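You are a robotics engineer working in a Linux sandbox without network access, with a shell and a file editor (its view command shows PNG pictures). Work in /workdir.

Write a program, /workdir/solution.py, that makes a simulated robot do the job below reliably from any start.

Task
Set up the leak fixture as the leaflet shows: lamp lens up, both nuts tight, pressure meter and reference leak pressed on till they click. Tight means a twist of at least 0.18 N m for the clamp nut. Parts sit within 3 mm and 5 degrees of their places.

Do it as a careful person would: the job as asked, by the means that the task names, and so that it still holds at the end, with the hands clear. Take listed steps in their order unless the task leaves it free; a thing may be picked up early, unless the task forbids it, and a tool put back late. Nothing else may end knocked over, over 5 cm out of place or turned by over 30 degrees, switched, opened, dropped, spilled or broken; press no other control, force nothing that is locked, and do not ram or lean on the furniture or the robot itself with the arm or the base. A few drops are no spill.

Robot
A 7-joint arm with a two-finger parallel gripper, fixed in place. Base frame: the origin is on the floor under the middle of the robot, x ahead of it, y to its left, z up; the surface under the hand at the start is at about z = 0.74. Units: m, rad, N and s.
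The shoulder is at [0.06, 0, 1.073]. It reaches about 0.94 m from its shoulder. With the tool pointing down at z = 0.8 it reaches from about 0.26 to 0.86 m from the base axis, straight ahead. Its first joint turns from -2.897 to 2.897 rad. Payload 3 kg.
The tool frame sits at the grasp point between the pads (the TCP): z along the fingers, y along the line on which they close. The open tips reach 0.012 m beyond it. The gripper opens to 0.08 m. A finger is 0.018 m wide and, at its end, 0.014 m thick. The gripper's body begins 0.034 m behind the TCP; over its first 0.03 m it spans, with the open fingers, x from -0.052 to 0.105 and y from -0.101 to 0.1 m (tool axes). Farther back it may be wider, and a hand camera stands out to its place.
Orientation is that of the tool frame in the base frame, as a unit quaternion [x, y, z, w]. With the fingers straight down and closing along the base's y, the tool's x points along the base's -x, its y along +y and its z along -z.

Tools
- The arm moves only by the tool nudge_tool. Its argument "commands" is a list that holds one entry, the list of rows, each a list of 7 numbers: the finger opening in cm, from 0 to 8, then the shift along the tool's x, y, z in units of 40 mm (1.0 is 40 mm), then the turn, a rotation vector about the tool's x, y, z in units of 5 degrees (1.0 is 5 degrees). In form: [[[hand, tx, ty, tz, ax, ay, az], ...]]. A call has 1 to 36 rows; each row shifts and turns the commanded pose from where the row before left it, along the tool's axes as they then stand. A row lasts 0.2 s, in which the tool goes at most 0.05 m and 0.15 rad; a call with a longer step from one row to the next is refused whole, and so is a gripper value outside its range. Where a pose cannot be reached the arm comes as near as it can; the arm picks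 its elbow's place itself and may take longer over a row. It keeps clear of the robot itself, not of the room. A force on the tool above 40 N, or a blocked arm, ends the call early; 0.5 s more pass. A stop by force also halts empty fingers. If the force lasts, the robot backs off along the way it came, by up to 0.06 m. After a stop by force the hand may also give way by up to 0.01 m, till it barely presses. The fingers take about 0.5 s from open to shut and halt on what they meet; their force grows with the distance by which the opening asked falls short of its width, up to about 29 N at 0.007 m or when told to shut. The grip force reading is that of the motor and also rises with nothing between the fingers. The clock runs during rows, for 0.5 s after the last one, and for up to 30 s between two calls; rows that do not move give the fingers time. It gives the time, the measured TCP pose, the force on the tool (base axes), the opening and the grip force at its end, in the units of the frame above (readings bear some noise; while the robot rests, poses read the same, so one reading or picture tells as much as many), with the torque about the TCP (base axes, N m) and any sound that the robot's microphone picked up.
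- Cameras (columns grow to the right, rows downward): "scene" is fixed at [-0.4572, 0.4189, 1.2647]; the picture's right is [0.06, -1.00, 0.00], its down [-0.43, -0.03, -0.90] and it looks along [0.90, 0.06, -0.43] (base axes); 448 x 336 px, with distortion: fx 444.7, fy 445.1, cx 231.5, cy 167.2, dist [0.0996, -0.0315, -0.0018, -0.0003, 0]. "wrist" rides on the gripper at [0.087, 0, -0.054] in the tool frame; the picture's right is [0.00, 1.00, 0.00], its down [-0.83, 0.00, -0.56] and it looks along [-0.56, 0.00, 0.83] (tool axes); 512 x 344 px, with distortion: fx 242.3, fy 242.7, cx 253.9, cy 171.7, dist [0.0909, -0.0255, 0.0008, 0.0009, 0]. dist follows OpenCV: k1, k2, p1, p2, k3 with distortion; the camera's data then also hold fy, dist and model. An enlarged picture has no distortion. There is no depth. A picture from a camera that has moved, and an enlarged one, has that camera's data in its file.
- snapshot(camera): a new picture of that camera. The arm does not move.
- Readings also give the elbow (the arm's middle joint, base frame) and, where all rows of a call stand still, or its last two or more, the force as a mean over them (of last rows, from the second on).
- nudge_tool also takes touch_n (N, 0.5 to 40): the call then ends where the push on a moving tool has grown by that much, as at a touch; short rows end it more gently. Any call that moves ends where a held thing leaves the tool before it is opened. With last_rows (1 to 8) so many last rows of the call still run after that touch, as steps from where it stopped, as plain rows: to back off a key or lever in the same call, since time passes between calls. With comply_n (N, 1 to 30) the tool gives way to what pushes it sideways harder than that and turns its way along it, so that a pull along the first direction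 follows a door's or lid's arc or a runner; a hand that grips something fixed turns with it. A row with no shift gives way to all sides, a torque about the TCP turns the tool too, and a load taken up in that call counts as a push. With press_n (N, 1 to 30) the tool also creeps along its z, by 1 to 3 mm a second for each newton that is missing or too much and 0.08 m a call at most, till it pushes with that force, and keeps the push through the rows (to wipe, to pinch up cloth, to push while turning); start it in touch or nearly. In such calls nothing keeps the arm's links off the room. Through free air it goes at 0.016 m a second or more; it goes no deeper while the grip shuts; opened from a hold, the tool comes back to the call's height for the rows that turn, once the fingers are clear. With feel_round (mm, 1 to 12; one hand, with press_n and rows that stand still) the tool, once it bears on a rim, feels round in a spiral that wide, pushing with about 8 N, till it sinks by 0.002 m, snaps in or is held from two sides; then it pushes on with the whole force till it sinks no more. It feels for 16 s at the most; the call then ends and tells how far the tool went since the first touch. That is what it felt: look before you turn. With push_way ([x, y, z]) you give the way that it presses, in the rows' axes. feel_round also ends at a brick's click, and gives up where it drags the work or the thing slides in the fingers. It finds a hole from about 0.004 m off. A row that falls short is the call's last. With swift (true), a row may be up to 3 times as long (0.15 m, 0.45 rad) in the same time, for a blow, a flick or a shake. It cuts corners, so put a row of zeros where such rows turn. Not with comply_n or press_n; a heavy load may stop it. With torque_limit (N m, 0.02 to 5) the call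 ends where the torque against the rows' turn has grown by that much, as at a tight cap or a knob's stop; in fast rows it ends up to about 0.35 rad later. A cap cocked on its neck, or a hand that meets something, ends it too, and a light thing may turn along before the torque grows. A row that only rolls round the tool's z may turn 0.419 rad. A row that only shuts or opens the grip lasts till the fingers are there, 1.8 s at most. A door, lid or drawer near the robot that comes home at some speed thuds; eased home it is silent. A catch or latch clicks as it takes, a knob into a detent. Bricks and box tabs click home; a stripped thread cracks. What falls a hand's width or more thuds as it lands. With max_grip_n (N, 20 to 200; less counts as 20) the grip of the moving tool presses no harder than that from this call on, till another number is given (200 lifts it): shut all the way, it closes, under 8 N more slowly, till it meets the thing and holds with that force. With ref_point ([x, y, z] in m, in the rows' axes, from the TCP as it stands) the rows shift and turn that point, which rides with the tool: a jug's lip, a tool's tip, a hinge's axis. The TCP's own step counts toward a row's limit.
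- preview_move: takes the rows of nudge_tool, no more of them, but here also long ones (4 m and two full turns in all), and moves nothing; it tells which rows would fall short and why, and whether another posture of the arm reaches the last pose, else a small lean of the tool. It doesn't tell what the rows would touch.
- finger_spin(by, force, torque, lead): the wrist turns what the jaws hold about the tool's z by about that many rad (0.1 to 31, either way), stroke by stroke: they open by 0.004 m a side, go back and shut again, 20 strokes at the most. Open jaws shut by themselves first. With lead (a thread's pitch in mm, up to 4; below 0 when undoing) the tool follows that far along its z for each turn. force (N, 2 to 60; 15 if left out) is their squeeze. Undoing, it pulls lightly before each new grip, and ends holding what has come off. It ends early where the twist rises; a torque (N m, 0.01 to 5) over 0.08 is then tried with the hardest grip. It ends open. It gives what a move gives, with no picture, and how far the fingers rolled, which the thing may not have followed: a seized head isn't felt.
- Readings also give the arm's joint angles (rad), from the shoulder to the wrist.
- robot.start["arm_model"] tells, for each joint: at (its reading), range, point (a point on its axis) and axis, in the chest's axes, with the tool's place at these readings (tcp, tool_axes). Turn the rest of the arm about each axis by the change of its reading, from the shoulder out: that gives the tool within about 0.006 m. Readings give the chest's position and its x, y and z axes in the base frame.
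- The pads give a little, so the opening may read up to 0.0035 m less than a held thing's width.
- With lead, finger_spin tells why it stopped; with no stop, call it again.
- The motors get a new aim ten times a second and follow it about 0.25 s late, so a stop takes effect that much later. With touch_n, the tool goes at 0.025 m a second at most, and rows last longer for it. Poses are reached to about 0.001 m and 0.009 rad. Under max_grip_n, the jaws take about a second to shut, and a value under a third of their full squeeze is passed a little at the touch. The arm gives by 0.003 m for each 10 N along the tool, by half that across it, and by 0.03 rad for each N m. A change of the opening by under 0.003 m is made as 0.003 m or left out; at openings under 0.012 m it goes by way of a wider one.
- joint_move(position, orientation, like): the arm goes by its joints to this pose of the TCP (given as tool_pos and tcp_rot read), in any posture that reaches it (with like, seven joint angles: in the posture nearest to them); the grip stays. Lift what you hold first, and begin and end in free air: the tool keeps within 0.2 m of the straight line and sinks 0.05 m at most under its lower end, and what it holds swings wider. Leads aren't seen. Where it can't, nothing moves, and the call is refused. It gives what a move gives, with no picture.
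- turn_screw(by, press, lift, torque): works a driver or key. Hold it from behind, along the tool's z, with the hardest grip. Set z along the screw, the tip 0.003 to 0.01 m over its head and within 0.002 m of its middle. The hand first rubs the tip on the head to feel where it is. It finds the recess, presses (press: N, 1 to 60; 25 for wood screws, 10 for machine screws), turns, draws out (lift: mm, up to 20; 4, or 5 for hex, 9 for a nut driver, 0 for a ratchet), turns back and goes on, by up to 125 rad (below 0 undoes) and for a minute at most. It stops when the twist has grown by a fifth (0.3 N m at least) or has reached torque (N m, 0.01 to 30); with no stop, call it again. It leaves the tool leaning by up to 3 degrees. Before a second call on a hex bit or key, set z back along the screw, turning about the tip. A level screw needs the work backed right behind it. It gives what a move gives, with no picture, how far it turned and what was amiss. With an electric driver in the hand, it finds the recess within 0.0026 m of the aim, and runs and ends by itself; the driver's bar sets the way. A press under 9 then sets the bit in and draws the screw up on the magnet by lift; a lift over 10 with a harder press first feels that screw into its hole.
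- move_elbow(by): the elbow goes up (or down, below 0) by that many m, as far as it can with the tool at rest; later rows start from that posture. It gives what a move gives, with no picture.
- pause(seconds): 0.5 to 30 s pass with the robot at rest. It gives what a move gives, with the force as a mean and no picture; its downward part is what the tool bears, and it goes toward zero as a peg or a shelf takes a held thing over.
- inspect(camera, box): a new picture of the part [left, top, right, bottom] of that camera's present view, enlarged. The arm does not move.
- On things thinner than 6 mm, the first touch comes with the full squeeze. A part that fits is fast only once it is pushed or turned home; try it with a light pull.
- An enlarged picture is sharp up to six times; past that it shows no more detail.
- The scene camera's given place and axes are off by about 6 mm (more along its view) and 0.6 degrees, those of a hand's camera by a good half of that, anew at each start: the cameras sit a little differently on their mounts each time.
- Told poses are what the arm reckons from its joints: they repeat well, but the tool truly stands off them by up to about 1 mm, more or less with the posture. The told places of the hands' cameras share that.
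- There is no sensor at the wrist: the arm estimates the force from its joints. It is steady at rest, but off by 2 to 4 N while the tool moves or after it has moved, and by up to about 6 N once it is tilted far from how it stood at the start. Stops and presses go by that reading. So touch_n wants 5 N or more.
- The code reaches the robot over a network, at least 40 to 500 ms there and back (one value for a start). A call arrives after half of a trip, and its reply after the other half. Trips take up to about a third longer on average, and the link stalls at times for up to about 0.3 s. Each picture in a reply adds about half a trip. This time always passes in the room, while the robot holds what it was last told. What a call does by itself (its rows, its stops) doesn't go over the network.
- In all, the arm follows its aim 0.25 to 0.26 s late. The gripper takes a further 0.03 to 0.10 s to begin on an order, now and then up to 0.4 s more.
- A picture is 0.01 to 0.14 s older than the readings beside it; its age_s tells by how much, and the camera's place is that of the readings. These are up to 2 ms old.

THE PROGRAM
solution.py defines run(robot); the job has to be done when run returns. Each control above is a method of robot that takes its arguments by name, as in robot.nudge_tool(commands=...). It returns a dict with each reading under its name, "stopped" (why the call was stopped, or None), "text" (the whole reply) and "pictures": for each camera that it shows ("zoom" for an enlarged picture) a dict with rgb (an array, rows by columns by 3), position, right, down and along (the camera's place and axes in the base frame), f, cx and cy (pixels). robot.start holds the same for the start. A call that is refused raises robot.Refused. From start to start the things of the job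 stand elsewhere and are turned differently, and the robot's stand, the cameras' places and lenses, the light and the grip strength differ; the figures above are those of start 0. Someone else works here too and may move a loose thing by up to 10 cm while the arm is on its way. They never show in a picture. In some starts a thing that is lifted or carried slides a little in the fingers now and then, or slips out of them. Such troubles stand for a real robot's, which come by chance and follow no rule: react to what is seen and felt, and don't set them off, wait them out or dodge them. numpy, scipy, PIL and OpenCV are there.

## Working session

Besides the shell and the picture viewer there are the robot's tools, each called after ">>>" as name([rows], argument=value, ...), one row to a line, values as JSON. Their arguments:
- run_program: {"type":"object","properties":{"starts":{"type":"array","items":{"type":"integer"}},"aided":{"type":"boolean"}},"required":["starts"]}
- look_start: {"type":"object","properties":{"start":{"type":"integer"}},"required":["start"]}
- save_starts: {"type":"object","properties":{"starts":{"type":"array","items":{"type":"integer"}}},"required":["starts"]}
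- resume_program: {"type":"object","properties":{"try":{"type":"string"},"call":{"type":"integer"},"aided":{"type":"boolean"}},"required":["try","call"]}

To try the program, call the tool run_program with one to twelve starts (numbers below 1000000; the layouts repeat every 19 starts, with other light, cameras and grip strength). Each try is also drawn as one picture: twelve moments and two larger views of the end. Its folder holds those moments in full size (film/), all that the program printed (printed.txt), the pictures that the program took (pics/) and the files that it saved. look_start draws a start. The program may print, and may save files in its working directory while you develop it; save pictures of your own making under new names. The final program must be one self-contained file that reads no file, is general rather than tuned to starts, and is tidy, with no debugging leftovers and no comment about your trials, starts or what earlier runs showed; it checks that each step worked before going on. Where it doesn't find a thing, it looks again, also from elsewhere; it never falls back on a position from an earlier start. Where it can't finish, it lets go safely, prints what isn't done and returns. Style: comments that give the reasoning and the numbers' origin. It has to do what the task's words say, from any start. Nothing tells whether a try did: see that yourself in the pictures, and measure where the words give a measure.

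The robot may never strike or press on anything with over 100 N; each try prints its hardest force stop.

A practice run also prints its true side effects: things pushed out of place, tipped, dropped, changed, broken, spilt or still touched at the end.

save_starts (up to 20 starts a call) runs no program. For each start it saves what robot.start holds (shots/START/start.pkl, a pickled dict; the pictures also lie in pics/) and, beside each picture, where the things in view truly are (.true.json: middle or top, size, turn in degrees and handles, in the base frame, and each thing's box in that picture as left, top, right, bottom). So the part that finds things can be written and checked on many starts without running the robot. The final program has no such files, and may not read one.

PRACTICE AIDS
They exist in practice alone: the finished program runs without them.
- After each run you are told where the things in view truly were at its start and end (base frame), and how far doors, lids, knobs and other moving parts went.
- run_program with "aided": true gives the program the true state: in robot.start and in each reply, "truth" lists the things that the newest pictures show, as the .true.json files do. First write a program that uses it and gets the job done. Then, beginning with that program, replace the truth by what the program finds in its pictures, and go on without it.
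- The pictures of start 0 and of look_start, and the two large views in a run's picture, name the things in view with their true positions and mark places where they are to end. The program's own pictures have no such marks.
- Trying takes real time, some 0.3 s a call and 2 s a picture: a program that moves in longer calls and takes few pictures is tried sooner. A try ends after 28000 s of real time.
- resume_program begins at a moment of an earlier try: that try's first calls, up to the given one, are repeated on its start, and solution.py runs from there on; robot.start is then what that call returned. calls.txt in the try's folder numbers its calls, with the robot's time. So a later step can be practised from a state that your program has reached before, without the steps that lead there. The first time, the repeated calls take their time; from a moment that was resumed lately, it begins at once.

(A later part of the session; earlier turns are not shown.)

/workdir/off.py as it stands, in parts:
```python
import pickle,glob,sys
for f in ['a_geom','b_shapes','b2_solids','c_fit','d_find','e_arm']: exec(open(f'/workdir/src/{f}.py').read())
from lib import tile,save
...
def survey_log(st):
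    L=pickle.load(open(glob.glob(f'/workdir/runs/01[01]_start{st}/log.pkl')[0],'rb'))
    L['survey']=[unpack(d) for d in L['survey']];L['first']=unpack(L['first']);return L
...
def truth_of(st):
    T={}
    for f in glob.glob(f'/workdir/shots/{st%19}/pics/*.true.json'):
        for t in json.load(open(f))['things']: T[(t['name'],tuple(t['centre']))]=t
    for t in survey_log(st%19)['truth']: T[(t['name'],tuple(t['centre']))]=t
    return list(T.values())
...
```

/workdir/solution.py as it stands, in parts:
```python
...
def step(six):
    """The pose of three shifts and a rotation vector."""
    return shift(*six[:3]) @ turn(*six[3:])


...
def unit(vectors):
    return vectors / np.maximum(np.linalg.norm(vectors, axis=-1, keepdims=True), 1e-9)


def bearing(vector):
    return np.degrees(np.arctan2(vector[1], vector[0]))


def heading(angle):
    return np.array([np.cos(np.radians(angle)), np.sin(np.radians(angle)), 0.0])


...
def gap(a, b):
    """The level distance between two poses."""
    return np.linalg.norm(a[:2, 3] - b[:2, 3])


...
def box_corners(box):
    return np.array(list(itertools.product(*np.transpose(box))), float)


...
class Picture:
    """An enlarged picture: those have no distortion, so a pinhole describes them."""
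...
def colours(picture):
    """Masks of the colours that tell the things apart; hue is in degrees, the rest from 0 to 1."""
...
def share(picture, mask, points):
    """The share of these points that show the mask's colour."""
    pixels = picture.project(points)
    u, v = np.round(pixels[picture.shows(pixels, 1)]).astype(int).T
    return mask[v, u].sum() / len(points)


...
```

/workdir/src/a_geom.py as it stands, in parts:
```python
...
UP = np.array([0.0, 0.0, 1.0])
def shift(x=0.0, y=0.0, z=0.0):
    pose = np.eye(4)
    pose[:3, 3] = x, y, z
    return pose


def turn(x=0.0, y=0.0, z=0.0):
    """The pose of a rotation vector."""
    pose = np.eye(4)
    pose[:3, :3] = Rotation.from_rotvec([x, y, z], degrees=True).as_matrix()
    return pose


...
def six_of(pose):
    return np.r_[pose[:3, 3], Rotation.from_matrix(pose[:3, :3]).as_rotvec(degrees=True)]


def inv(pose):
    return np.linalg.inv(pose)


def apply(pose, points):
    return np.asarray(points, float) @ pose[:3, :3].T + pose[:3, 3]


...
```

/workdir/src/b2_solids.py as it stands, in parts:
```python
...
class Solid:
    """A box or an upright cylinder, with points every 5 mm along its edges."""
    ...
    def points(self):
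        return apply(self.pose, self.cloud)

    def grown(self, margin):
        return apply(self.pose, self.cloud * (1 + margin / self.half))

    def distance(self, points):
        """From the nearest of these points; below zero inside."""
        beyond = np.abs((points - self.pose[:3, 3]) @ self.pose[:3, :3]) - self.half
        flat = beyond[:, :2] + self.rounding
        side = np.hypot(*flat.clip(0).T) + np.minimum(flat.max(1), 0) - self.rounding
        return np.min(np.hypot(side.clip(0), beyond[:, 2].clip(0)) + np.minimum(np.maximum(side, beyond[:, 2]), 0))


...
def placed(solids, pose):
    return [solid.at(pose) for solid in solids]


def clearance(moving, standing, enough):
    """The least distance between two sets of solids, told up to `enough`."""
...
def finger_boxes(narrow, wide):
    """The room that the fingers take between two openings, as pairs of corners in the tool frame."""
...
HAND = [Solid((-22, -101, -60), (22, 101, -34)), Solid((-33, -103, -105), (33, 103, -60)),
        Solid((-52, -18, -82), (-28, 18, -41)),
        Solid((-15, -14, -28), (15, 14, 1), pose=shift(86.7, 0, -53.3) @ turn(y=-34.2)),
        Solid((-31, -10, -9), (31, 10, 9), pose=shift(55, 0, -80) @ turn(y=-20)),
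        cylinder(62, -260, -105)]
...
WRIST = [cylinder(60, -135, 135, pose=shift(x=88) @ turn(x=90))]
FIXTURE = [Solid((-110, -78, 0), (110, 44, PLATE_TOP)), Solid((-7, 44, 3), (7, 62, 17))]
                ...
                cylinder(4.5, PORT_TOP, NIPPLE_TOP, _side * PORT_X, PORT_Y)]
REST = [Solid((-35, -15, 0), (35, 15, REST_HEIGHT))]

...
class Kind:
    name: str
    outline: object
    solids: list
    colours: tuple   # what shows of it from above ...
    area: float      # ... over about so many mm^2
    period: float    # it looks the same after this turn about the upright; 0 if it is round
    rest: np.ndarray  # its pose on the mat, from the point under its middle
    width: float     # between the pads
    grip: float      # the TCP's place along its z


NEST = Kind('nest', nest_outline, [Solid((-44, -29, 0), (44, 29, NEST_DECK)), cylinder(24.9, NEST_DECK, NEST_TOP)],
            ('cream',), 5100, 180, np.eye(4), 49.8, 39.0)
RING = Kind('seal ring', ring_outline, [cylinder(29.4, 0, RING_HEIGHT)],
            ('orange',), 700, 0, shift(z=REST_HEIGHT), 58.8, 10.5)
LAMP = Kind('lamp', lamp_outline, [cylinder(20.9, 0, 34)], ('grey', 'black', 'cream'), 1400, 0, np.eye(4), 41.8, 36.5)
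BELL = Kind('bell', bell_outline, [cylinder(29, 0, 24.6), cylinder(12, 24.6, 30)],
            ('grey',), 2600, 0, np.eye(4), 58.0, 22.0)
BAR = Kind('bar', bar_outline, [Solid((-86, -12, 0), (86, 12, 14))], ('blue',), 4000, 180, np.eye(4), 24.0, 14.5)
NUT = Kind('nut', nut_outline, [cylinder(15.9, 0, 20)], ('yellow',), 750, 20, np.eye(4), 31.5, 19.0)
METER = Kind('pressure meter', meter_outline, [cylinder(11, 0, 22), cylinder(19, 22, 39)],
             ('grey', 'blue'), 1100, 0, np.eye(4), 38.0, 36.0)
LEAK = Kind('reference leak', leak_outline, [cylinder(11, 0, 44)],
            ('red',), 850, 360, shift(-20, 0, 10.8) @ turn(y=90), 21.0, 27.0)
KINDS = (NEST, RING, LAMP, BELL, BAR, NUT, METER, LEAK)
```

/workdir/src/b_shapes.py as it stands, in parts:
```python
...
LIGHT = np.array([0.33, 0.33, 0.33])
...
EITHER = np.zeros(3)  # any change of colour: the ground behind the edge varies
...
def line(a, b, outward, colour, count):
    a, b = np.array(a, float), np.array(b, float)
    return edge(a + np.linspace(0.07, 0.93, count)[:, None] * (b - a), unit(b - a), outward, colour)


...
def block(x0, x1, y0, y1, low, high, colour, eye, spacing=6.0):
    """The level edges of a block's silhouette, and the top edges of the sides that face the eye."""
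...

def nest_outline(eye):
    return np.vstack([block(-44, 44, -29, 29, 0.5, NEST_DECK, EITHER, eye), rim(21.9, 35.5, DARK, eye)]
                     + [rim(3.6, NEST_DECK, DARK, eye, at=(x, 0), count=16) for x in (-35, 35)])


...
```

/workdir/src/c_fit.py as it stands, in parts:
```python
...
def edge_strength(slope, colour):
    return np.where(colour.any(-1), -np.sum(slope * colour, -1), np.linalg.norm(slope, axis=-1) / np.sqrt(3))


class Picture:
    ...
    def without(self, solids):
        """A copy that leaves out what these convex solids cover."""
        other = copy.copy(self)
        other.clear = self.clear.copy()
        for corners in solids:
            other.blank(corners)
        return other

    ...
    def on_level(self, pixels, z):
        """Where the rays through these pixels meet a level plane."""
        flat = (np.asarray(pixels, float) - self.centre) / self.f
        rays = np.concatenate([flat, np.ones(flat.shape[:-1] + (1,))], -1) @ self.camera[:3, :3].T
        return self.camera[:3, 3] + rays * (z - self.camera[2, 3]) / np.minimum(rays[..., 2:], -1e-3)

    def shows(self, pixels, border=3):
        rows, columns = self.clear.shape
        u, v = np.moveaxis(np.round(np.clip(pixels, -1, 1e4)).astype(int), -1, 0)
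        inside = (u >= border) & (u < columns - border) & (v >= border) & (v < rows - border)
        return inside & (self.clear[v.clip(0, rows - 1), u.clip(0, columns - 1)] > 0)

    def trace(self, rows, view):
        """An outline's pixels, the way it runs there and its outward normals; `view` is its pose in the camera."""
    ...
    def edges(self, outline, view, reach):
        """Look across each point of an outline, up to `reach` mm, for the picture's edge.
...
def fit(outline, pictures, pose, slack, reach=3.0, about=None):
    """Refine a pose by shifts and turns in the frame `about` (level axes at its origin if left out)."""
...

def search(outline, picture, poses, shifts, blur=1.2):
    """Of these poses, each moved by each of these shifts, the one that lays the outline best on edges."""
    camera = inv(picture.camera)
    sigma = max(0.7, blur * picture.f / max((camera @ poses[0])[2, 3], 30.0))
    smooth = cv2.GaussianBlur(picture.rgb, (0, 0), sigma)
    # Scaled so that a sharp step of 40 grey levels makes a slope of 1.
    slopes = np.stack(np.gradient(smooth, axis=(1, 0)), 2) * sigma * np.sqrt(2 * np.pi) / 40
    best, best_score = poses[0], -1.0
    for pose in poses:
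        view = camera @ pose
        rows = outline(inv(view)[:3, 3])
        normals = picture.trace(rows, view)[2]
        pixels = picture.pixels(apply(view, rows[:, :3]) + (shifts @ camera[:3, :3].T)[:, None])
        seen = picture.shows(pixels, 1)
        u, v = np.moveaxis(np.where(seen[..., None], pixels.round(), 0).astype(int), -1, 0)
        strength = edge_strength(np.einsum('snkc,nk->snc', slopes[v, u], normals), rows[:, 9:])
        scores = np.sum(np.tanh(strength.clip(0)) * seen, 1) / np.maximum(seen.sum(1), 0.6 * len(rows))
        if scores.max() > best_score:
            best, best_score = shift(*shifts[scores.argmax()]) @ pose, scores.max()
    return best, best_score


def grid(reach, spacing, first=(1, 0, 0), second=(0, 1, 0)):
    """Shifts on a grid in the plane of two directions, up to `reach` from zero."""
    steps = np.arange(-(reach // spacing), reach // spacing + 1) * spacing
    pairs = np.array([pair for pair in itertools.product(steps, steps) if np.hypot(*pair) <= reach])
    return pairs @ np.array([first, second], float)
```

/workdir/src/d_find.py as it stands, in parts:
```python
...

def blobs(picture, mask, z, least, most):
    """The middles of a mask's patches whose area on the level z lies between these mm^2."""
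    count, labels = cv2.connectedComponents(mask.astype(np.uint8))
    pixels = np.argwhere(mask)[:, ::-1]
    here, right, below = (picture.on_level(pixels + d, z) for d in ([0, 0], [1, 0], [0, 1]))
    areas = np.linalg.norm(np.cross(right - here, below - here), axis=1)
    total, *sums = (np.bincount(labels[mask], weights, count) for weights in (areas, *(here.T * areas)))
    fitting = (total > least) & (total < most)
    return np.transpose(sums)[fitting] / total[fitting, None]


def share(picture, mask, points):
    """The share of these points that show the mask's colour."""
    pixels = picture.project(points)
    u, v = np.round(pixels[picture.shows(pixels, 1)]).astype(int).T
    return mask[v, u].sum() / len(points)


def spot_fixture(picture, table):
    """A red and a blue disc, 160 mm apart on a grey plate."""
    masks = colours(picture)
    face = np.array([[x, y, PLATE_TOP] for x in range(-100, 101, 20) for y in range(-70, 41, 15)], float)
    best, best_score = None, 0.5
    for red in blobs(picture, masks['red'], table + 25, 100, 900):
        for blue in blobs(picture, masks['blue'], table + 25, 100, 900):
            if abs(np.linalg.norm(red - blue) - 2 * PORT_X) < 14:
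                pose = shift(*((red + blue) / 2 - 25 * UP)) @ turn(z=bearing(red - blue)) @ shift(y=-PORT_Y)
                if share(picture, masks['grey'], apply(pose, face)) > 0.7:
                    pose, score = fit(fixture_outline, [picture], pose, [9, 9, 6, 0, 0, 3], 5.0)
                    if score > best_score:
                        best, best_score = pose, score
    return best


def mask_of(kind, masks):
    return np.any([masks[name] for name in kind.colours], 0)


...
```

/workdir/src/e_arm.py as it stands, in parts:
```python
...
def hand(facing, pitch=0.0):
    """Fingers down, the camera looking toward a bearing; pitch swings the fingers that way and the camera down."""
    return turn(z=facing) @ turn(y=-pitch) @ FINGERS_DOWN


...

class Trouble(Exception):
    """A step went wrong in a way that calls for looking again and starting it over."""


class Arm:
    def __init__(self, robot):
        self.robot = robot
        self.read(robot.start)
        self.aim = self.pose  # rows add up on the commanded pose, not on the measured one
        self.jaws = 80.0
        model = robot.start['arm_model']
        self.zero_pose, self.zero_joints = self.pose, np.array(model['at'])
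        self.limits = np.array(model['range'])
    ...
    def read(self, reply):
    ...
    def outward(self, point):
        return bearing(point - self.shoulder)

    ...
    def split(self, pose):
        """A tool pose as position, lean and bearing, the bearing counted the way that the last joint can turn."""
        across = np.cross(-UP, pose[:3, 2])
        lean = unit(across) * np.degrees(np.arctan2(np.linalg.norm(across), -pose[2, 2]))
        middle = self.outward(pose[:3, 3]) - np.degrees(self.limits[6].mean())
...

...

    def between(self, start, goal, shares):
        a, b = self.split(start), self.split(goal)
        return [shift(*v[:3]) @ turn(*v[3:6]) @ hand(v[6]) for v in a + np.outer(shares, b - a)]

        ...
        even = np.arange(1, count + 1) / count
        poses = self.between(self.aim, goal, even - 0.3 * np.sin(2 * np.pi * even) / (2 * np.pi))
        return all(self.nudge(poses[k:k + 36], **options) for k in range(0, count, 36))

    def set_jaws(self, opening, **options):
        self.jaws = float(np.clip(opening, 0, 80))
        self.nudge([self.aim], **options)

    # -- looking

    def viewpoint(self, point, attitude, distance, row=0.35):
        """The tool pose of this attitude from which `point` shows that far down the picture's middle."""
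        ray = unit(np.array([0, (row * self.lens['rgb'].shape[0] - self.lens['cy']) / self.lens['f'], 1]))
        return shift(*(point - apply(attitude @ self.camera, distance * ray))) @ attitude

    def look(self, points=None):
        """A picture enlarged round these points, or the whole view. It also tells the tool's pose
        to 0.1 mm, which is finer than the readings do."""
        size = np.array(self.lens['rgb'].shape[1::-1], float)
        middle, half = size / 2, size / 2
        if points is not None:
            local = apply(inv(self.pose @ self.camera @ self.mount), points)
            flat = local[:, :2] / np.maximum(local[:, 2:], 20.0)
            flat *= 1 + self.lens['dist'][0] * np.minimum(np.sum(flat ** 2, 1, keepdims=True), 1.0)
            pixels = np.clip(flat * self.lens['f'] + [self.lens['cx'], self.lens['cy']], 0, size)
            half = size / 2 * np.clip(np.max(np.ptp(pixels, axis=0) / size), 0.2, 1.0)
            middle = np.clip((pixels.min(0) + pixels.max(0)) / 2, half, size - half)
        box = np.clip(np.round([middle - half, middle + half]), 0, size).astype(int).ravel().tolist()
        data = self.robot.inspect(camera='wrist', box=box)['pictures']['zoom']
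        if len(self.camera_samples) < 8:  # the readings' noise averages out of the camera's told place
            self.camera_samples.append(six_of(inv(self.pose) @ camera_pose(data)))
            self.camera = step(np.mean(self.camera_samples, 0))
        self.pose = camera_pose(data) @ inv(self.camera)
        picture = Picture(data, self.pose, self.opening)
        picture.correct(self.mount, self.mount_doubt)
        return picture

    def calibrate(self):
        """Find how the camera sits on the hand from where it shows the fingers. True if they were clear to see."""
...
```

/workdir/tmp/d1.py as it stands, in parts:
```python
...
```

```bash
cd /workdir && python3 - <<'E'
s=open('src/c_fit.py').read()
a=s.index('def search');b=s.index('def grid')
s=s[:a]+'''def search(outline, pictures, poses, shifts, blur=1.2):
    """Of these poses, each moved by each of these shifts, the one that lays the outline best on edges."""
    sums, counts, sizes = np.zeros((3, len(poses), len(shifts)))
    for picture in pictures:
        camera = inv(picture.camera)
        sigma = max(0.7, blur * picture.f / max((camera @ poses[0])[2, 3], 30.0))
        # Scaled so that a sharp step of 40 grey levels makes a slope of 1.
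        slopes = np.stack(np.gradient(cv2.GaussianBlur(picture.rgb, (0, 0), sigma), axis=(1, 0)), 2) * sigma / 16
        for k, pose in enumerate(poses):
            view = camera @ pose
            rows = outline(inv(view)[:3, 3])
            normals = picture.trace(rows, view)[2].astype(np.float32)
            pixels = picture.pixels(apply(view, rows[:, :3]) + (shifts @ camera[:3, :3].T)[:, None])
            seen = picture.shows(pixels, 1)
            u, v = np.moveaxis(np.where(seen[..., None], pixels.round(), 0).astype(int), -1, 0)
            strength = edge_strength(np.einsum('snkc,nk->snc', slopes[v, u], normals), rows[:, 9:])
            sums[k] += np.sum(np.tanh(strength.clip(0)) * seen, 1)
            counts[k] += seen.sum(1)
            sizes[k] += len(rows)
    scores = sums / np.maximum(counts, 0.6 * sizes)  # hiding most of the outline must not pay
    k, j = np.unravel_index(scores.argmax(), scores.shape)
    return shift(*shifts[j]) @ poses[k]


'''+s[b:]
open('src/c_fit.py','w').write(s)

s=open('src/b_shapes.py').read()
s=s.replace('def nest_outline','''def leaflet_outline(eye):
    """The foot of the leaflet and the lowest part of its sides; z runs up the sheet."""
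    return np.vstack([line((-210, 0, 0), (210, 0, 0), (0, 0, -1), LIGHT, 24)]
                     + [line((x, 0, 0), (x, 0, 80), (x / 210, 0, 0), LIGHT, 10) for x in (-210, 210)])


def rest_outline(eye):
    return block(-35, 35, -15, 15, 0, 10, EITHER, eye, 3.0)


def nest_outline''')
open('src/b_shapes.py','w').write(s)

s=open('src/b2_solids.py').read()
s=s.replace("REST = [","LEAFLET, LEAFLET_LEAN = [Solid((-212, 0, 0), (212, 10, 295))], 25.0\nREST = [")
s=s.replace("('grey', 'blue'), 1100","('grey',), 1100")
s=s.replace("""    period: float    #""","""    level: float     # ... at about this height over the mat
    period: float    #""")
for a,b in (("5100, 180","5100, 15, 180"),("700, 0,","700, 16, 0,"),("1400, 0,","1400, 19, 0,"),("2600, 0,","2600, 14, 0,"),("4000, 180","4000, 7, 180"),("750, 20","750, 13, 20"),("1100, 0,","1100, 34, 0,"),("850, 360","850, 11, 360")):
    assert a in s,a;s=s.replace(a,b)
open('src/b2_solids.py','w').write(s)

s=open('src/d_find.py').read()
a=s.index('def blobs');b=s.index('def share')
s=s[:a]+'''def blobs(picture, mask, z, area, narrowest=0.0):
    """The middles of a mask's patches that cover about `area` mm^2 of the level z.

    The mask is first drawn as seen from above, 2 mm to a pixel, and rid of all that is
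    narrower than `narrowest`: the tape marks, and the fringes of other things.
    """
    rows, columns = mask.shape
    corners = picture.on_level(list(itertools.product((0, columns), (0, rows))), z)[:, :2]
    corners = corners.clip(picture.camera[:2, 3] - 600, picture.camera[:2, 3] + 600)
    origin, size = corners.min(0), (np.ptp(corners, axis=0) / 2 + 2).astype(int)
    warp = cv2.getPerspectiveTransform(
        np.float32(list(itertools.product((0, columns), (0, rows // 2)))),
        np.float32((picture.on_level(list(itertools.product((0, columns), (0, rows // 2))), z)[:, :2] - origin) / 2))
    plan = (cv2.warpPerspective(mask.astype(np.float32), warp, size.tolist()) > 0.4).astype(np.uint8)
    plan = cv2.morphologyEx(plan, cv2.MORPH_CLOSE, np.ones((3, 3)))
    disc = cv2.getStructuringElement(cv2.MORPH_ELLIPSE, (int(narrowest / 4) * 2 + 1,) * 2)
    _, _, stats, middles = cv2.connectedComponentsWithStats(cv2.morphologyEx(plan, cv2.MORPH_OPEN, disc))
    sizes = 4 * stats[:, cv2.CC_STAT_AREA] / area
    return [np.r_[origin + 2 * middle, z] for middle, size in zip(middles[1:], sizes[1:]) if 0.35 < size < 3.2]


'''+s[b:]
s=s.replace("table + 25, 100, 900)","table + 25, 300)")
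a=s.index('def mask_of')
s=s[:a]+'''def spot_leaflet(pictures, fixture):
    """It stands behind the fixture, facing the same way."""
    poses = [fixture @ shift(y=220) @ turn(z=yaw) @ turn(x=-LEAFLET_LEAN) for yaw in np.arange(-15, 16, 2.0)]
    pose = search(leaflet_outline, pictures, poses, grid(30, 1, 5 * fixture[:3, 0], 3 * fixture[:3, 1])[::2], 4.0)
    return fit(leaflet_outline, pictures, pose, [8, 8, 0, 0, 0, 3], 8.0)


def candidates(kind, picture, masks, table):
    """The places on the mat where a patch has about a part's colour and size."""
    mask = np.any([masks[name] for name in kind.colours], 0)
    narrowest = 0 if kind is RING else 0.58 * kind.width
    return [point - kind.level * UP for point in blobs(picture, mask, table + kind.level, kind.area, narrowest)]


def locate(kind, picture, point, reach, yaws=None):
    """A part at rest on the mat within `reach` of a point: its pose, and how well the picture bears that out."""
    if yaws is None:
        yaws = np.arange(0, max(kind.period, 1), {BAR: 2.0, NEST: 4.0, NUT: 4.0}.get(kind, 10.0))
    pose = search(kind.outline, [picture], [shift(*point) @ turn(z=yaw) @ kind.rest for yaw in yaws], grid(reach, 2.0))
    return fit(kind.outline, [picture], pose, [3, 3, 1.5, 0, 0, 4 if kind.period else 0], 2.0)
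'''
open('src/d_find.py','w').write(s)
E
python3 tmp/d1.py | cut -c1-330 | head -8
cat > tmp/d2.py <<'E'
exec(open('/workdir/off.py').read())
import time
for st in range(19):
    L=survey_log(st);F=L['F'];t=time.time()
    P,s=spot_leaflet(L['survey'],F);R=inv(F)@P@turn(x=LEAFLET_LEAN)
    lf=[t for t in truth_of(st) if t['name']=='leaflet']
    print(st,six_of(R)[[0,1,5]].round(1),round(s,2),round(time.time()-t,1),[ (six_of(inv(F@R)@shift(*1000*np.array(t['centre']))@turn(z=t['yaw']))[[0,1,5]].round(1),t['size']) for t in lf], spot_fixture(L['first'],740) is not None)
E
python3 tmp/d2.py
```

```text
0 [('nest', [1, 2]), ('ring', [3, 1]), ('lamp', [13, 1]), ('bell', [0, 2]), ('bar', [1, 1]), ('meter', [3, 1]), ('leak', [2, 4]), ('nut', [1, 2, 1]), ('nut', [2, 1])] [('bell', [-208, -106]), ('pres', [-198, -105]), ('pres', [-213, -44]), ('bell', [-205, -104]), ('pres', [-205, -107]), ('pres', [-225, -47]), ('lamp', [538, -388]
1 [('nest', [3, 2]), ('ring', [1, 1]), ('lamp', [1, 1]), ('bell', [2, 1]), ('bar', [2, 3]), ('meter', [2, 4]), ('leak', [4, 4]), ('nut', [6, 3]), ('nut', [1, 1])] [('pres', [-220, -81]), ('pres', [-247, -18]), ('pres', [-279, -41]), ('lamp', [-560, -383]), ('pres', [-230, -79]), ('pres', [-549, -376]), ('pres', [-270, -33])]
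2 [('nest', [9, 10]), ('ring', [4, 5]), ('lamp', [2, 3, 4]), ('bell', [3, 1]), ('bar', [1]), ('meter', [1, 2, 4]), ('leak', [4, 5]), ('nut', [2, 3]), ('nut', [2, 3])] [('bar', [398, -37]), ('lamp', [536, -389]), ('bell', [544, -392]), ('pres', [525, -381])]
3 [('nest', [2, 1]), ('ring', [2, 1]), ('lamp', [1, 1, 18]), ('bell', [3, 1]), ('bar', []), ('meter', [1, 3]), ('leak', [1, 4]), ('nut', [2, 2, 4]), ('nut', [1, 2])] [('bar', [15, -217]), ('pres', [-266, 6]), ('bell', [-273, -8])]
4 [('nest', [3, 1]), ('ring', [2, 2]), ('lamp', [1, 1, 1]), ('bell', [1, 2]), ('bar', [1, 0]), ('meter', [3, 2]), ('leak', [1, 5]), ('nut', [1, 5]), ('nut', [2, 0])] []
5 [('nest', [1, 2]), ('ring', [2, 2]), ('lamp', [2, 1]), ('bell', [1, 1, 14]), ('bar', [2, 1]), ('meter', [2, 1]), ('leak', [6]), ('nut', [1, 0]), ('nut', [1, 1, 2])] [('lamp', [-561, -386]), ('pres', [-547, -378]), ('pres', [-45, 94])]
6 [('nest', [2, 3]), ('ring', [6, 4]), ('lamp', [2, 2]), ('bell', [1, 2, 6]), ('bar', [2, 2]), ('meter', [2, 2]), ('leak', [2, 5]), ('nut', [1, 2]), ('nut', [2, 2])] [('pres', [-174, -49]), ('bell', [-233, -97]), ('pres', [-184, -52]), ('lamp', [532, -390]), ('bell', [542, -394]), ('pres', [522, -383])]
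7 [('nest', [3, 1]), ('ring', [3, 0]), ('lamp', [3, 1]), ('bell', [2, 1]), ('bar', [1, 2]), ('meter', [1, 3, 2]), ('leak', [3, 3]), ('nut', [2, 3]), ('nut', [5, 5])] []
0 [-74.6 213.1   0.5] 1.0 0.6 [] True
1 [ 41.4 217.9  -7.3] 1.0 0.6 [] True
2 [  9.9 219.2   3.6] 0.98 0.6 [] True
3 [-40.3 227.5  -0.4] 0.94 0.6 [] True
4 [-95.3 214.1  -3.3] 0.98 0.6 [] True
5 [ 55.2 215.4  -6.6] 0.95 0.6 [] True
6 [-84.6 230.    4.9] 0.94 0.6 [] True
7 [ 21.3 214.8  -1.7] 1.0 0.6 [] True
8 [ 26.1 212.6  -3.6] 0.58 0.6 [] True
9 [ 69.  213.3  -1.2] 0.95 0.7 [] True
10 [ 81.8 205.1   6. ] 0.98 0.7 [] True
11 [ -4.6 217.4   5.2] 0.97 0.7 [] True
12 [-63.9 231.3  -5.6] 0.53 0.7 [] True
13 [-33.7 155.4  10.1] 0.9 0.7 [(array([ 3.1, 93.5, -0.3]), [0.42, 0.193, 0.265])] True
14 [-39.1 230.5  -4.1] 1.0 0.7 [] True
15 [ 59.2 180.5   2.4] 1.0 0.7 [(array([ 1. , 94.2,  0.4]), [0.42, 0.193, 0.265])] True
16 [  4.3 211.7  -5.5] 1.0 0.7 [] True
17 [ 58.6 217.6  -6.2] 1.0 0.7 [] True
18 [  9.8 215.6  -6.3] 1.0 0.7 [] True
```

```bash
cd /workdir && python3 - <<'E'
s=open('src/e_arm.py').read()
a=s.index('    def between');b=s.index('    # -- looking')
s=s[:a]+'''    def between(self, start, goal, spacing):
        """Poses along the straight way between two, as `split` gives them; a degree counts as 4 mm."""
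        a, b = self.split(start), self.split(goal)
        return np.linspace(a, b, int(lengths(b - a) / spacing) + 2)

    def nudge(self, poses, **options):
        """One call, a row for each pose. True if the tool got to the last one."""
        rows, last = [], self.aim
        for pose in poses:
            rows.append([self.jaws / 10, *(six_of(inv(last) @ pose) / [40, 40, 40, 5, 5, 5]).tolist()])
            last = pose
        reply = self.read(self.robot.nudge_tool(commands=[rows], **options))
        error = six_of(inv(last) @ self.pose)
        astray = np.linalg.norm(error[:3]) > 4 or np.linalg.norm(error[3:]) > 2
        self.aim = self.pose if reply['stopped'] or astray else last
        if reply['stopped'] or astray: dbg('stop', reply['stopped'], error.round(1), self.force)  #D
        return not reply['stopped'] and not astray

    def follow(self, path, pace, **options):
        """Go along a path of `split` poses, at most `pace` mm a row, easing in and out."""
        along = np.r_[0, np.cumsum(lengths(np.diff(path, axis=0)))]
        count = int(1.3 * along[-1] / pace) + 1
        even = np.arange(1, count + 1) / count
        marks = along[-1] * (even - 0.3 * np.sin(2 * np.pi * even) / (2 * np.pi))
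        poses = [joined(row) for row in np.transpose([np.interp(marks, along, column) for column in path.T])]
        return all(self.nudge(poses[k:k + 36], **options) for k in range(0, count, 36))

    def move(self, goal, pace=32.0, **options):
        return self.follow(self.between(self.aim, goal, 1e4), pace, **options)

    def settle(self, goal):
        """Friction leaves the tool up to 1 mm off its aim; aim past the goal by that much."""
        for _ in range(5):
            error = six_of(inv(self.pose) @ goal)
            if np.linalg.norm(error[:3]) < 0.25 and np.linalg.norm(error[3:]) < 0.5:
                break
            self.move(self.aim @ step(error), 8.0)
        dbg('settle', _, six_of(inv(self.pose) @ goal).round(2))  #D

    def set_jaws(self, opening, **options):
        self.jaws = float(np.clip(opening, 0, 80))
        self.nudge([self.aim], **options)

'''+s[b:]
s=s.replace('''class Trouble''','''def joined(row):
    """The pose of a position, a lean and a bearing."""
    return shift(*row[:3]) @ turn(*row[3:6]) @ hand(row[6])


def lengths(steps):
    """Of steps in position, lean and bearing. A row may go 50 mm and 8.6 degrees; a degree counts as 4 mm."""
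    swing = np.linalg.norm(steps[..., 3:6], axis=-1) + np.abs(steps[..., 6])
    return np.maximum(np.linalg.norm(steps[..., :3], axis=-1), 4 * swing)


class Trouble''')
a=s.index('    def viewpoint');b=s.index('    def look(')
s=s[:a]+s[b:]
open('src/e_arm.py','w').write(s)
E
cat > src/f_bench.py <<'E'


# ---------------------------------------------------------------------------
# The bench: what stands where, and how to get about among it.
# ---------------------------------------------------------------------------

TABLE = 740.0   # from the robot's description; the fixture's outline refines it
FLOOR = 50.0    # travel at least this high: it clears any loose part, wherever it has been moved
MARGIN = 12.0   # and this far from everything known
SURE = 0.55     # the share of an outline that has to lie on edges


@dataclass(eq=False)
class Thing:
    kind: Kind
    pose: np.ndarray
    fitted: bool = False

    def solids(self):
        return placed(self.kind.solids, self.pose)

    def foot(self):
        """The level pose on the mat under its middle."""
        return self.pose @ inv(self.kind.rest)


def surround(solids, margin):
    return np.vstack([solid.grown(margin) for solid in solids])


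class Bench:
    def __init__(self, arm):
        self.arm = arm
        self.table = TABLE
        self.fixture = self.leaflet = self.rest = None
        self.things = []

    # -- keeping clear

    def solids(self, but=None):
        fixed = ((FIXTURE, self.fixture), (LEAFLET, self.leaflet), (REST, self.rest))
        return ([solid for solids, pose in fixed if pose is not None for solid in placed(solids, pose)]
                + [solid for thing in self.things if thing is not but for solid in thing.solids()])

    def hand_solids(self, tool):
        wrist = shift(*apply(tool, [0, 0, -207]))
        back = unit(np.cross(tool[:3, 2], np.cross(self.arm.shoulder - wrist[:3, 3], tool[:3, 2])))
        wrist[:3, :3] = np.stack([back, np.cross(tool[:3, 2], back), tool[:3, 2]], 1)
        return placed(HAND, tool) + placed(WRIST, wrist)

    def over_table(self, solids):
        return min(solid.points()[:, 2].min() for solid in solids) - self.table

    def room(self, tool, narrow, wide, thing):
        """The clearance of a hand that takes or lets go of a thing. The fingers, whose size is
        known closely, count 5 mm more, and may come close to the mat."""
        others = self.solids(but=thing)
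        fingers = placed([Solid(*box) for box in finger_boxes(narrow, wide)], tool)
        body = self.hand_solids(tool)
        return min(clearance(body, others, 15.0), self.over_table(body), clearance(fingers, others, 10.0) + 5,
                   15.0 if self.over_table(fingers) > 0.5 else 0.0)

    def travel(self, goal, load=(), but=None, pace=32.0):
        """Go up, across as low as is safe, and down. `load` is the held solids in the tool frame."""
        arm = self.arm
        path = arm.between(arm.aim, goal, 15.0)
        others = self.solids(but)
        fingers = [Solid(*box) for box in finger_boxes(min(arm.opening, arm.jaws or 80), max(arm.opening, arm.jaws))]
        lifts = []
        for row in path:
            moving = self.hand_solids(joined(row)) + placed([*fingers, *load], joined(row))
            lift = max(0.0, FLOOR - self.over_table(moving))
            while lift < 300 and clearance(placed(moving, shift(z=lift)), others, MARGIN) < MARGIN:
                lift += 10.0
            lifts.append(lift)
        # Hold each height for a step on either side, and ramp between heights at 45 degrees.
        steps = np.abs(np.subtract.outer(range(len(path)), range(len(path))))
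        across = path.copy()
        across[:, 2] = np.max(path[:, 2] + lifts - 15.0 * (steps - 1).clip(0), axis=1)
        across[:, 2] = np.maximum(across[:, 2], path[:, 2])
        dbg('travel', np.round(across[::3, 2] - self.table).astype(int))  #D
        if not arm.follow(np.vstack([path[:1], across, path[-1:]]), pace):
            raise Trouble('the arm was stopped on its way')

    # -- finding things

    def station(self, outward, radius, height=430.0):
        """A pose from which the camera looks down on the mat, the fingers out of the way on the far side."""
        attitude = hand(outward, -12)
        eye = self.arm.shoulder * [1, 1, 0] + radius * heading(outward) + (self.table + height) * UP
        return shift(*(eye - (attitude @ self.arm.camera)[:3, 3])) @ attitude

    def find_fixture(self):
        """Go over the middle of the mat as the scene camera shows it, and look round from there."""
        arm = self.arm
        rows, columns = arm.robot.start['pictures']['scene']['rgb'].shape[:2]
        scene = Picture(arm.robot.inspect(camera='scene', box=[0, 0, columns, rows])['pictures']['zoom'])
        mat, ways = colours(scene)['mat'], np.arange(-120, 121, 5)
        foot = arm.shoulder * [1, 1, 0] + self.table * UP
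        weights = [share(scene, mat, foot + np.outer(range(450, 850, 20), heading(way))) + 1e-6 for way in ways]
        middle = np.average(ways, weights=weights)
        calibrated = False
        for aside, radius in ((0, 420), (0, 530), (25, 530), (-25, 530), (50, 500), (-50, 500)):
            arm.jaws = 80.0 if calibrated else 50.0
            self.travel(self.station(middle + aside, radius))
            calibrated = calibrated or arm.calibrate()
            pose = spot_fixture(arm.look(), self.table) if calibrated else None
            if pose is not None:
                self.fixture = pose
                if self.gauge_fixture([5, 5, 5, 0, 0, 1.5]):
                    self.table = self.fixture[2, 3]
                    return
                self.fixture = None
        raise Failure('the base plate was not found')

    def gauge_fixture(self, slack, hiding=()):
        """Measure the fixture again from here. The arm's reckoning is off by up to half a degree,
        differently in each posture, so only a measure from close by is good for fitting a part."""
        picture = self.arm.look(surround(placed(FIXTURE[:1], self.fixture), 10))
        picture = picture.without([solid.grown(1.5) for thing in self.things for solid in thing.solids()])
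        pose, score = fit(fixture_outline, [picture], self.fixture, slack, 3.0, self.fixture)
        dbg('fixture', six_of(inv(self.fixture) @ pose).round(2), round(score, 2))  #D
        if score < SURE:
            return False
        for thing in self.things:
            if thing.fitted:
                thing.pose = pose @ inv(self.fixture) @ thing.pose
        self.fixture = pose
        return True

    def count(self, kind):
        return sum(thing.kind is kind for thing in self.things)

    def missing(self):
        return [kind for kind in KINDS if self.count(kind) < (2 if kind is NUT else 1)]

    def survey(self):
        """Look over the mat, from more and more places, till every part has been found."""
        out = self.arm.outward(self.fixture[:3, 3])
        self.arm.jaws = 80.0
        pictures = []
        for aside, radius, height in ((0, 530, 430), (28, 530, 430), (-28, 530, 430), (0, 400, 430),
                                      (-45, 460, 430), (-14, 620, 340), (14, 620, 340), (45, 460, 430)):
            self.travel(self.station(out + aside, radius, height))
            pictures.append(self.arm.look())
            if self.leaflet is None or len(pictures) <= 3:
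                pose, score = spot_leaflet(pictures, self.fixture)
                self.leaflet = pose if score > 0.4 else self.leaflet
            self.note(pictures[-1])
            if not self.missing() and self.leaflet is not None and len(pictures) >= 3:
                return

    def note(self, wide):
        """Enlarge each patch of a whole view that no known thing explains, and see which part it is."""
        fixed = placed(FIXTURE, self.fixture) + ([] if self.leaflet is None else placed(LEAFLET, self.leaflet))
        fitted = [solid for thing in self.things if thing.fitted for solid in thing.solids()]
        wide = wide.without([solid.grown(2) for solid in fixed + fitted])
        masks = colours(wide)
        for kind in KINDS:
            for point in candidates(kind, wide, masks, self.table):
                spot = (point + kind.level * UP)[None]
                known = [thing for thing in self.things
                         if thing.kind is kind and np.linalg.norm((thing.foot()[:3, 3] - point)[:2]) < 9
                         or thing.kind is not kind and min(s.distance(spot) for s in thing.solids()) < 6]
                around = point + [(kind.width / 2 + 22) * heading(way) for way in range(0, 360, 20)]
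                if not known and share(wide, masks['mat'], around) > 0.25 and self.arm.radius(point) < 1000:
                    self.identify(kind, point, fixed + fitted)

    def identify(self, kind, point, hiding):
        size = max(solid.half.max() for solid in kind.solids) + 28
        picture = self.arm.look(point + box_corners([[-size, -size, 0], [size, size, 35]]))
        picture = picture.without([solid.grown(1) for solid in hiding if solid.distance(point[None]) < size])
        rivals = (LAMP, BELL, METER) if 'grey' in kind.colours else (kind,)
        found = [(*locate(rival, picture, point, 18.0), rival) for rival in rivals]
        pose, score, kind = max(found, key=lambda entry: entry[1])
        dbg('identify', [(k.name, round(s, 2)) for _, s, k in found], six_of(pose @ inv(kind.rest)).round(1))  #D
        if score < SURE:
            return
        same = sorted((thing for thing in self.things if thing.kind is kind and not thing.fitted),
                      key=lambda thing: gap(thing.pose, pose))
        if same and (kind not in self.missing() or gap(same[0].pose, pose) < 15):
            same[0].pose = pose
        elif kind in self.missing():
            self.things.append(Thing(kind, pose))
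        if kind is RING and self.rest is None:
            poses = [pose @ inv(kind.rest) @ turn(z=yaw) for yaw in range(0, 180, 4)]
            self.rest = search(rest_outline, [picture], poses, grid(3, 1.5))
            dbg('rest', six_of(self.rest).round(1))  #D
E
python3 - <<'E'
s=open('/workdir/src/e_arm.py').read()
s=s.replace('''class Arm:''','''class Failure(Exception):
    """The job can't be finished."""


class Arm:''')
open('/workdir/src/e_arm.py','w').write(s)
E
cat > src/y_debug.py <<'E'


import pickle, time
_ARM=[]
def dbg(*a):
    print('%6.1f'%(_ARM[0].reply['clock'] if _ARM else 0),*a)
np.set_printoptions(suppress=True,linewidth=200)
_init=Arm.__init__
def _init2(self,robot):
    _init(self,robot);_ARM[:]=[self]
Arm.__init__=_init2
_fit=fit;FITS=[]
def fit(outline,pictures,pose,*a,**k):
    r=_fit(outline,pictures,pose,*a,**k)
    if outline is not leaflet_outline:
        p=pictures[0]
        FITS.append(dict(p=dict(p.__dict__,rgb=p.rgb.astype(np.uint8)),outline=outline.__name__,start=pose,pose=r[0],score=r[1],clock=_ARM[0].reply['clock'],args=a))
    return r
def dump(**k):
    pickle.dump(dict(fits=FITS,**k),open('log.pkl','wb'))
E
cat > src/z_dev.py <<'E'

def run(robot):
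    arm=Arm(robot);b=Bench(arm)
    try:
        b.find_fixture();b.survey()
        dbg('missing',[k.name for k in b.missing()])
    finally: dump()
E
cat > build.sh <<'E'
#!/bin/bash
# build.sh [dev file]  : with a dev file, keeps the debug lines
cd /workdir
if [ -n "$1" ]; then cat src/[a-h]*.py src/y_debug.py src/$1 > solution.py
else cat src/[a-h]*.py | grep -v '#D$' > solution.py; fi
python3 -m py_compile solution.py
E
chmod +x build.sh; mv src/b2_solids.py src/b_solids.py; sed -i "s/'b2_solids'/'b_solids'/; s/'e_arm'\]/'e_arm','f_bench']/" off.py; echo 'def dbg(*a): pass' >> off.py; ls src; ./build.sh z_dev.py
```

```text
a_geom.py
b_shapes.py
b_solids.py
c_fit.py
d_find.py
e_arm.py
f_bench.py
y_debug.py
z_cal.py
z_cal2.py
z_dev.py
z_survey.py
```

>>> run_program(starts=[3,7])

```text
start 3: the program ran to its end; ended at 41 s after 31 calls; force stops 0; side effects: none; picture: runs/012_start3/film.png
truly, at the start (base frame, m): nylon nest middle [0.435, 0.562, 0.758], turned 105.0 degrees; seal ring middle [0.341, 0.476, 0.755], turned 159.0 degrees; deck lamp middle [0.638, 0.524, 0.757], turned 95.0 degrees; test bell middle [0.342, 0.7, 0.755], turned -1.0 degrees; clamp bar middle [0.448, 0.191, 0.747], turned -113.0 degrees; pressure meter middle [0.708, 0.251, 0.759], turned -64.0 degrees; reference leak middle [0.776, 0.021, 0.751], turned 136.0 degrees; clamp nut middle [0.695, 0.471, 0.75], turned -168.0 degrees; clamp nut middle [0.779, 0.228, 0.75], turned 172.0 degrees; seal rest middle [0.341, 0.476, 0.746], turned 69.0 degrees
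truly, at the end (base frame, m): nylon nest middle [0.435, 0.562, 0.758], turned 105.0 degrees; seal ring middle [0.341, 0.476, 0.755], turned 159.0 degrees; deck lamp middle [0.638, 0.524, 0.757], turned 95.0 degrees; test bell middle [0.342, 0.7, 0.755], turned -1.0 degrees; clamp bar middle [0.448, 0.191, 0.747], turned -113.0 degrees; pressure meter middle [0.708, 0.251, 0.759], turned -64.0 degrees; reference leak middle [0.776, 0.021, 0.751], turned 136.0 degrees; clamp nut middle [0.695, 0.471, 0.75], turned -168.0 degrees; clamp nut middle [0.779, 0.228, 0.75], turned 172.0 degrees; seal rest middle [0.341, 0.476, 0.746], turned 69.0 degrees
   0.0 travel [298 311 323 335 348 360]
   3.5 fixture [-0.96 -0.12 -0.73  0.    0.    0.01] 0.83
   3.5 travel [361 361 361 360]
   8.8 identify [('nest', np.float64(0.97))] [432.7 561.  740.2   0.    0.  104.8]
   8.8 identify [('seal ring', np.float64(0.97))] [338.5 475.2 740.5   0.    0.    0. ]
   8.8 rest [340.  473.7 740.5   0.    0.   76. ]
   8.8 identify [('lamp', np.float64(0.25)), ('bell', np.float64(0.14)), ('pressure meter', np.float64(0.77))] [706.  250.2 739.2   0.    0.    0. ]
   8.8 identify [('lamp', np.float64(0.96)), ('bell', np.float64(0.24)), ('pressure meter', np.float64(0.22))] [636.  523.3 738.8   0.    0.    0. ]
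   8.8 identify [('lamp', np.float64(0.22)), ('bell', np.float64(0.98)), ('pressure meter', np.float64(0.2))] [339.1 699.2 739.6   0.    0.    0. ]
   8.8 identify [('bar', np.float64(0.39))] [464.7 231.9 739.2   0.    0.   66.9]
   8.8 identify [('nut', np.float64(1.0))] [777.4 227.6 738.5   0.    0.   12.2]
   8.8 identify [('nut', np.float64(1.0))] [692.8 469.9 738.7   0.    0.   11.6]
   8.8 identify [('lamp', np.float64(0.19)), ('bell', np.float64(0.33)), ('pressure meter', np.float64(0.15))] [340.9 694.  737.6   0.    0.    0. ]
   8.8 identify [('reference leak', np.float64(0.71))] [776.8  17.8 738.1   0.    0.  -42.2]
   8.8 travel [360 360 360 360 360 360 360]
  22.3 identify [('lamp', np.float64(0.21)), ('bell', np.float64(0.63)), ('pressure meter', np.float64(0.18))] [339.1 475.1 738.3   0.    0.    0. ]
  22.3 identify [('lamp', np.float64(0.19)), ('bell', np.float64(0.96)), ('pressure meter', np.float64(0.19))] [340.8 698.9 738.5   0.    0.    0. ]
  22.3 travel [360 360 360 360 360 360 360 360 360 360 360 360 360]
  30.9 identify [('lamp', 0.0), ('bell', 0.0), ('pressure meter', 0.0)] [621.5 497.8 738.5   0.    0.    0. ]
  30.9 travel [360 360 360 360 360 360 360]
  36.4 identify [('lamp', 0.0), ('bell', 0.0), ('pressure meter', 0.0)] [498.9 -42.1 738.5   0.    0.    0. ]
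  36.4 identify [('lamp', np.float64(0.21)), ('bell', np.float64(0.15)), ('pressure meter', np.float64(0.91))] [705.1 250.7 739.7   0.    0.    0. ]
  36.4 identify [('bar', np.float64(1.0))] [446.7 190.1 740.1   0.    0.   66.8]
  36.4 identify [('nut', np.float64(0.43))] [776.7 228.1 738.8   0.    0.   12.5]
  36.4 missing []

start 7: the program ran to its end; ended at 20 s after 23 calls; force stops 0; side effects: none; picture: runs/012_start7/film.png
truly, at the start (base frame, m): nylon nest middle [0.598, 0.676, 0.758], turned -37.0 degrees; seal ring middle [0.339, 0.506, 0.755], turned 125.0 degrees; deck lamp middle [0.411, 0.395, 0.757], turned 3.0 degrees; test bell middle [0.471, 0.495, 0.755], turned 176.0 degrees; clamp bar middle [0.822, 0.123, 0.747], turned -108.0 degrees; pressure meter middle [0.669, 0.43, 0.759], turned -41.0 degrees; reference leak middle [0.551, 0.164, 0.751], turned -172.0 degrees; clamp nut middle [0.573, 0.514, 0.75], turned 106.0 degrees; clamp nut middle [0.719, 0.171, 0.75], turned -2.0 degrees
truly, at the end (base frame, m): nylon nest middle [0.598, 0.676, 0.758], turned -37.0 degrees; seal ring middle [0.339, 0.506, 0.755], turned 125.0 degrees; deck lamp middle [0.411, 0.395, 0.757], turned 3.0 degrees; test bell middle [0.471, 0.495, 0.755], turned 176.0 degrees; clamp bar middle [0.822, 0.123, 0.747], turned -108.0 degrees; pressure meter middle [0.669, 0.43, 0.759], turned -41.0 degrees; reference leak middle [0.551, 0.164, 0.751], turned -172.0 degrees; clamp nut middle [0.573, 0.514, 0.75], turned 106.0 degrees; clamp nut middle [0.719, 0.171, 0.75], turned -2.0 degrees
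   0.0 travel [364 363 362 361 360]
   2.4 fixture [-0.18  0.83 -1.54  0.    0.   -0.08] 0.89
   2.4 travel [361 361 361]
   5.0 identify [('nest', np.float64(0.97))] [595.3 674.6 740.1   0.    0.  142.9]
   5.0 identify [('seal ring', np.float64(0.95))] [337.1 504.5 740.3   0.    0.    0. ]
   5.0 rest [337.1 506.  740.3   0.    0.   36. ]
   5.0 identify [('lamp', np.float64(0.98)), ('bell', np.float64(0.21)), ('pressure meter', np.float64(0.42))] [410.  394.5 738.7   0.    0.    0. ]
   5.0 identify [('lamp', np.float64(0.14)), ('bell', np.float64(0.2)), ('pressure meter', np.float64(1.0))] [668.1 430.4 737.8   0.    0.    0. ]
   5.0 identify [('lamp', np.float64(0.25)), ('bell', np.float64(0.91)), ('pressure meter', np.float64(0.22))] [469.  494.9 738.7   0.    0.    0. ]
   5.0 identify [('bar', np.float64(1.0))] [820.9 123.7 738.4   0.    0.   72. ]
   5.0 identify [('nut', np.float64(0.98))] [718.7 171.1 738.8   0.    0.   -1.3]
   5.0 identify [('nut', np.float64(1.0))] [570.7 513.5 738.9   0.    0.    6. ]
   5.0 identify [('reference leak', np.float64(0.89))] [ 552.5  164.2  739.9   -0.    -0.  -171.7]
   5.0 travel [360 360 360 360 360 360 360]
  12.2 identify [('lamp', np.float64(0.19)), ('bell', np.float64(0.61)), ('pressure meter', np.float64(0.17))] [337.2 504.3 737.2   0.    0.    0. ]
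  12.2 travel [360 360 360 360 360 360 360 360 360 360 360 360 360]
  18.7 identify [('lamp', np.float64(0.22)), ('bell', np.float64(0.22)), ('pressure meter', np.float64(0.97))] [667.3 431.9 738.2   0.    0.    0. ]
  18.7 missing []
```

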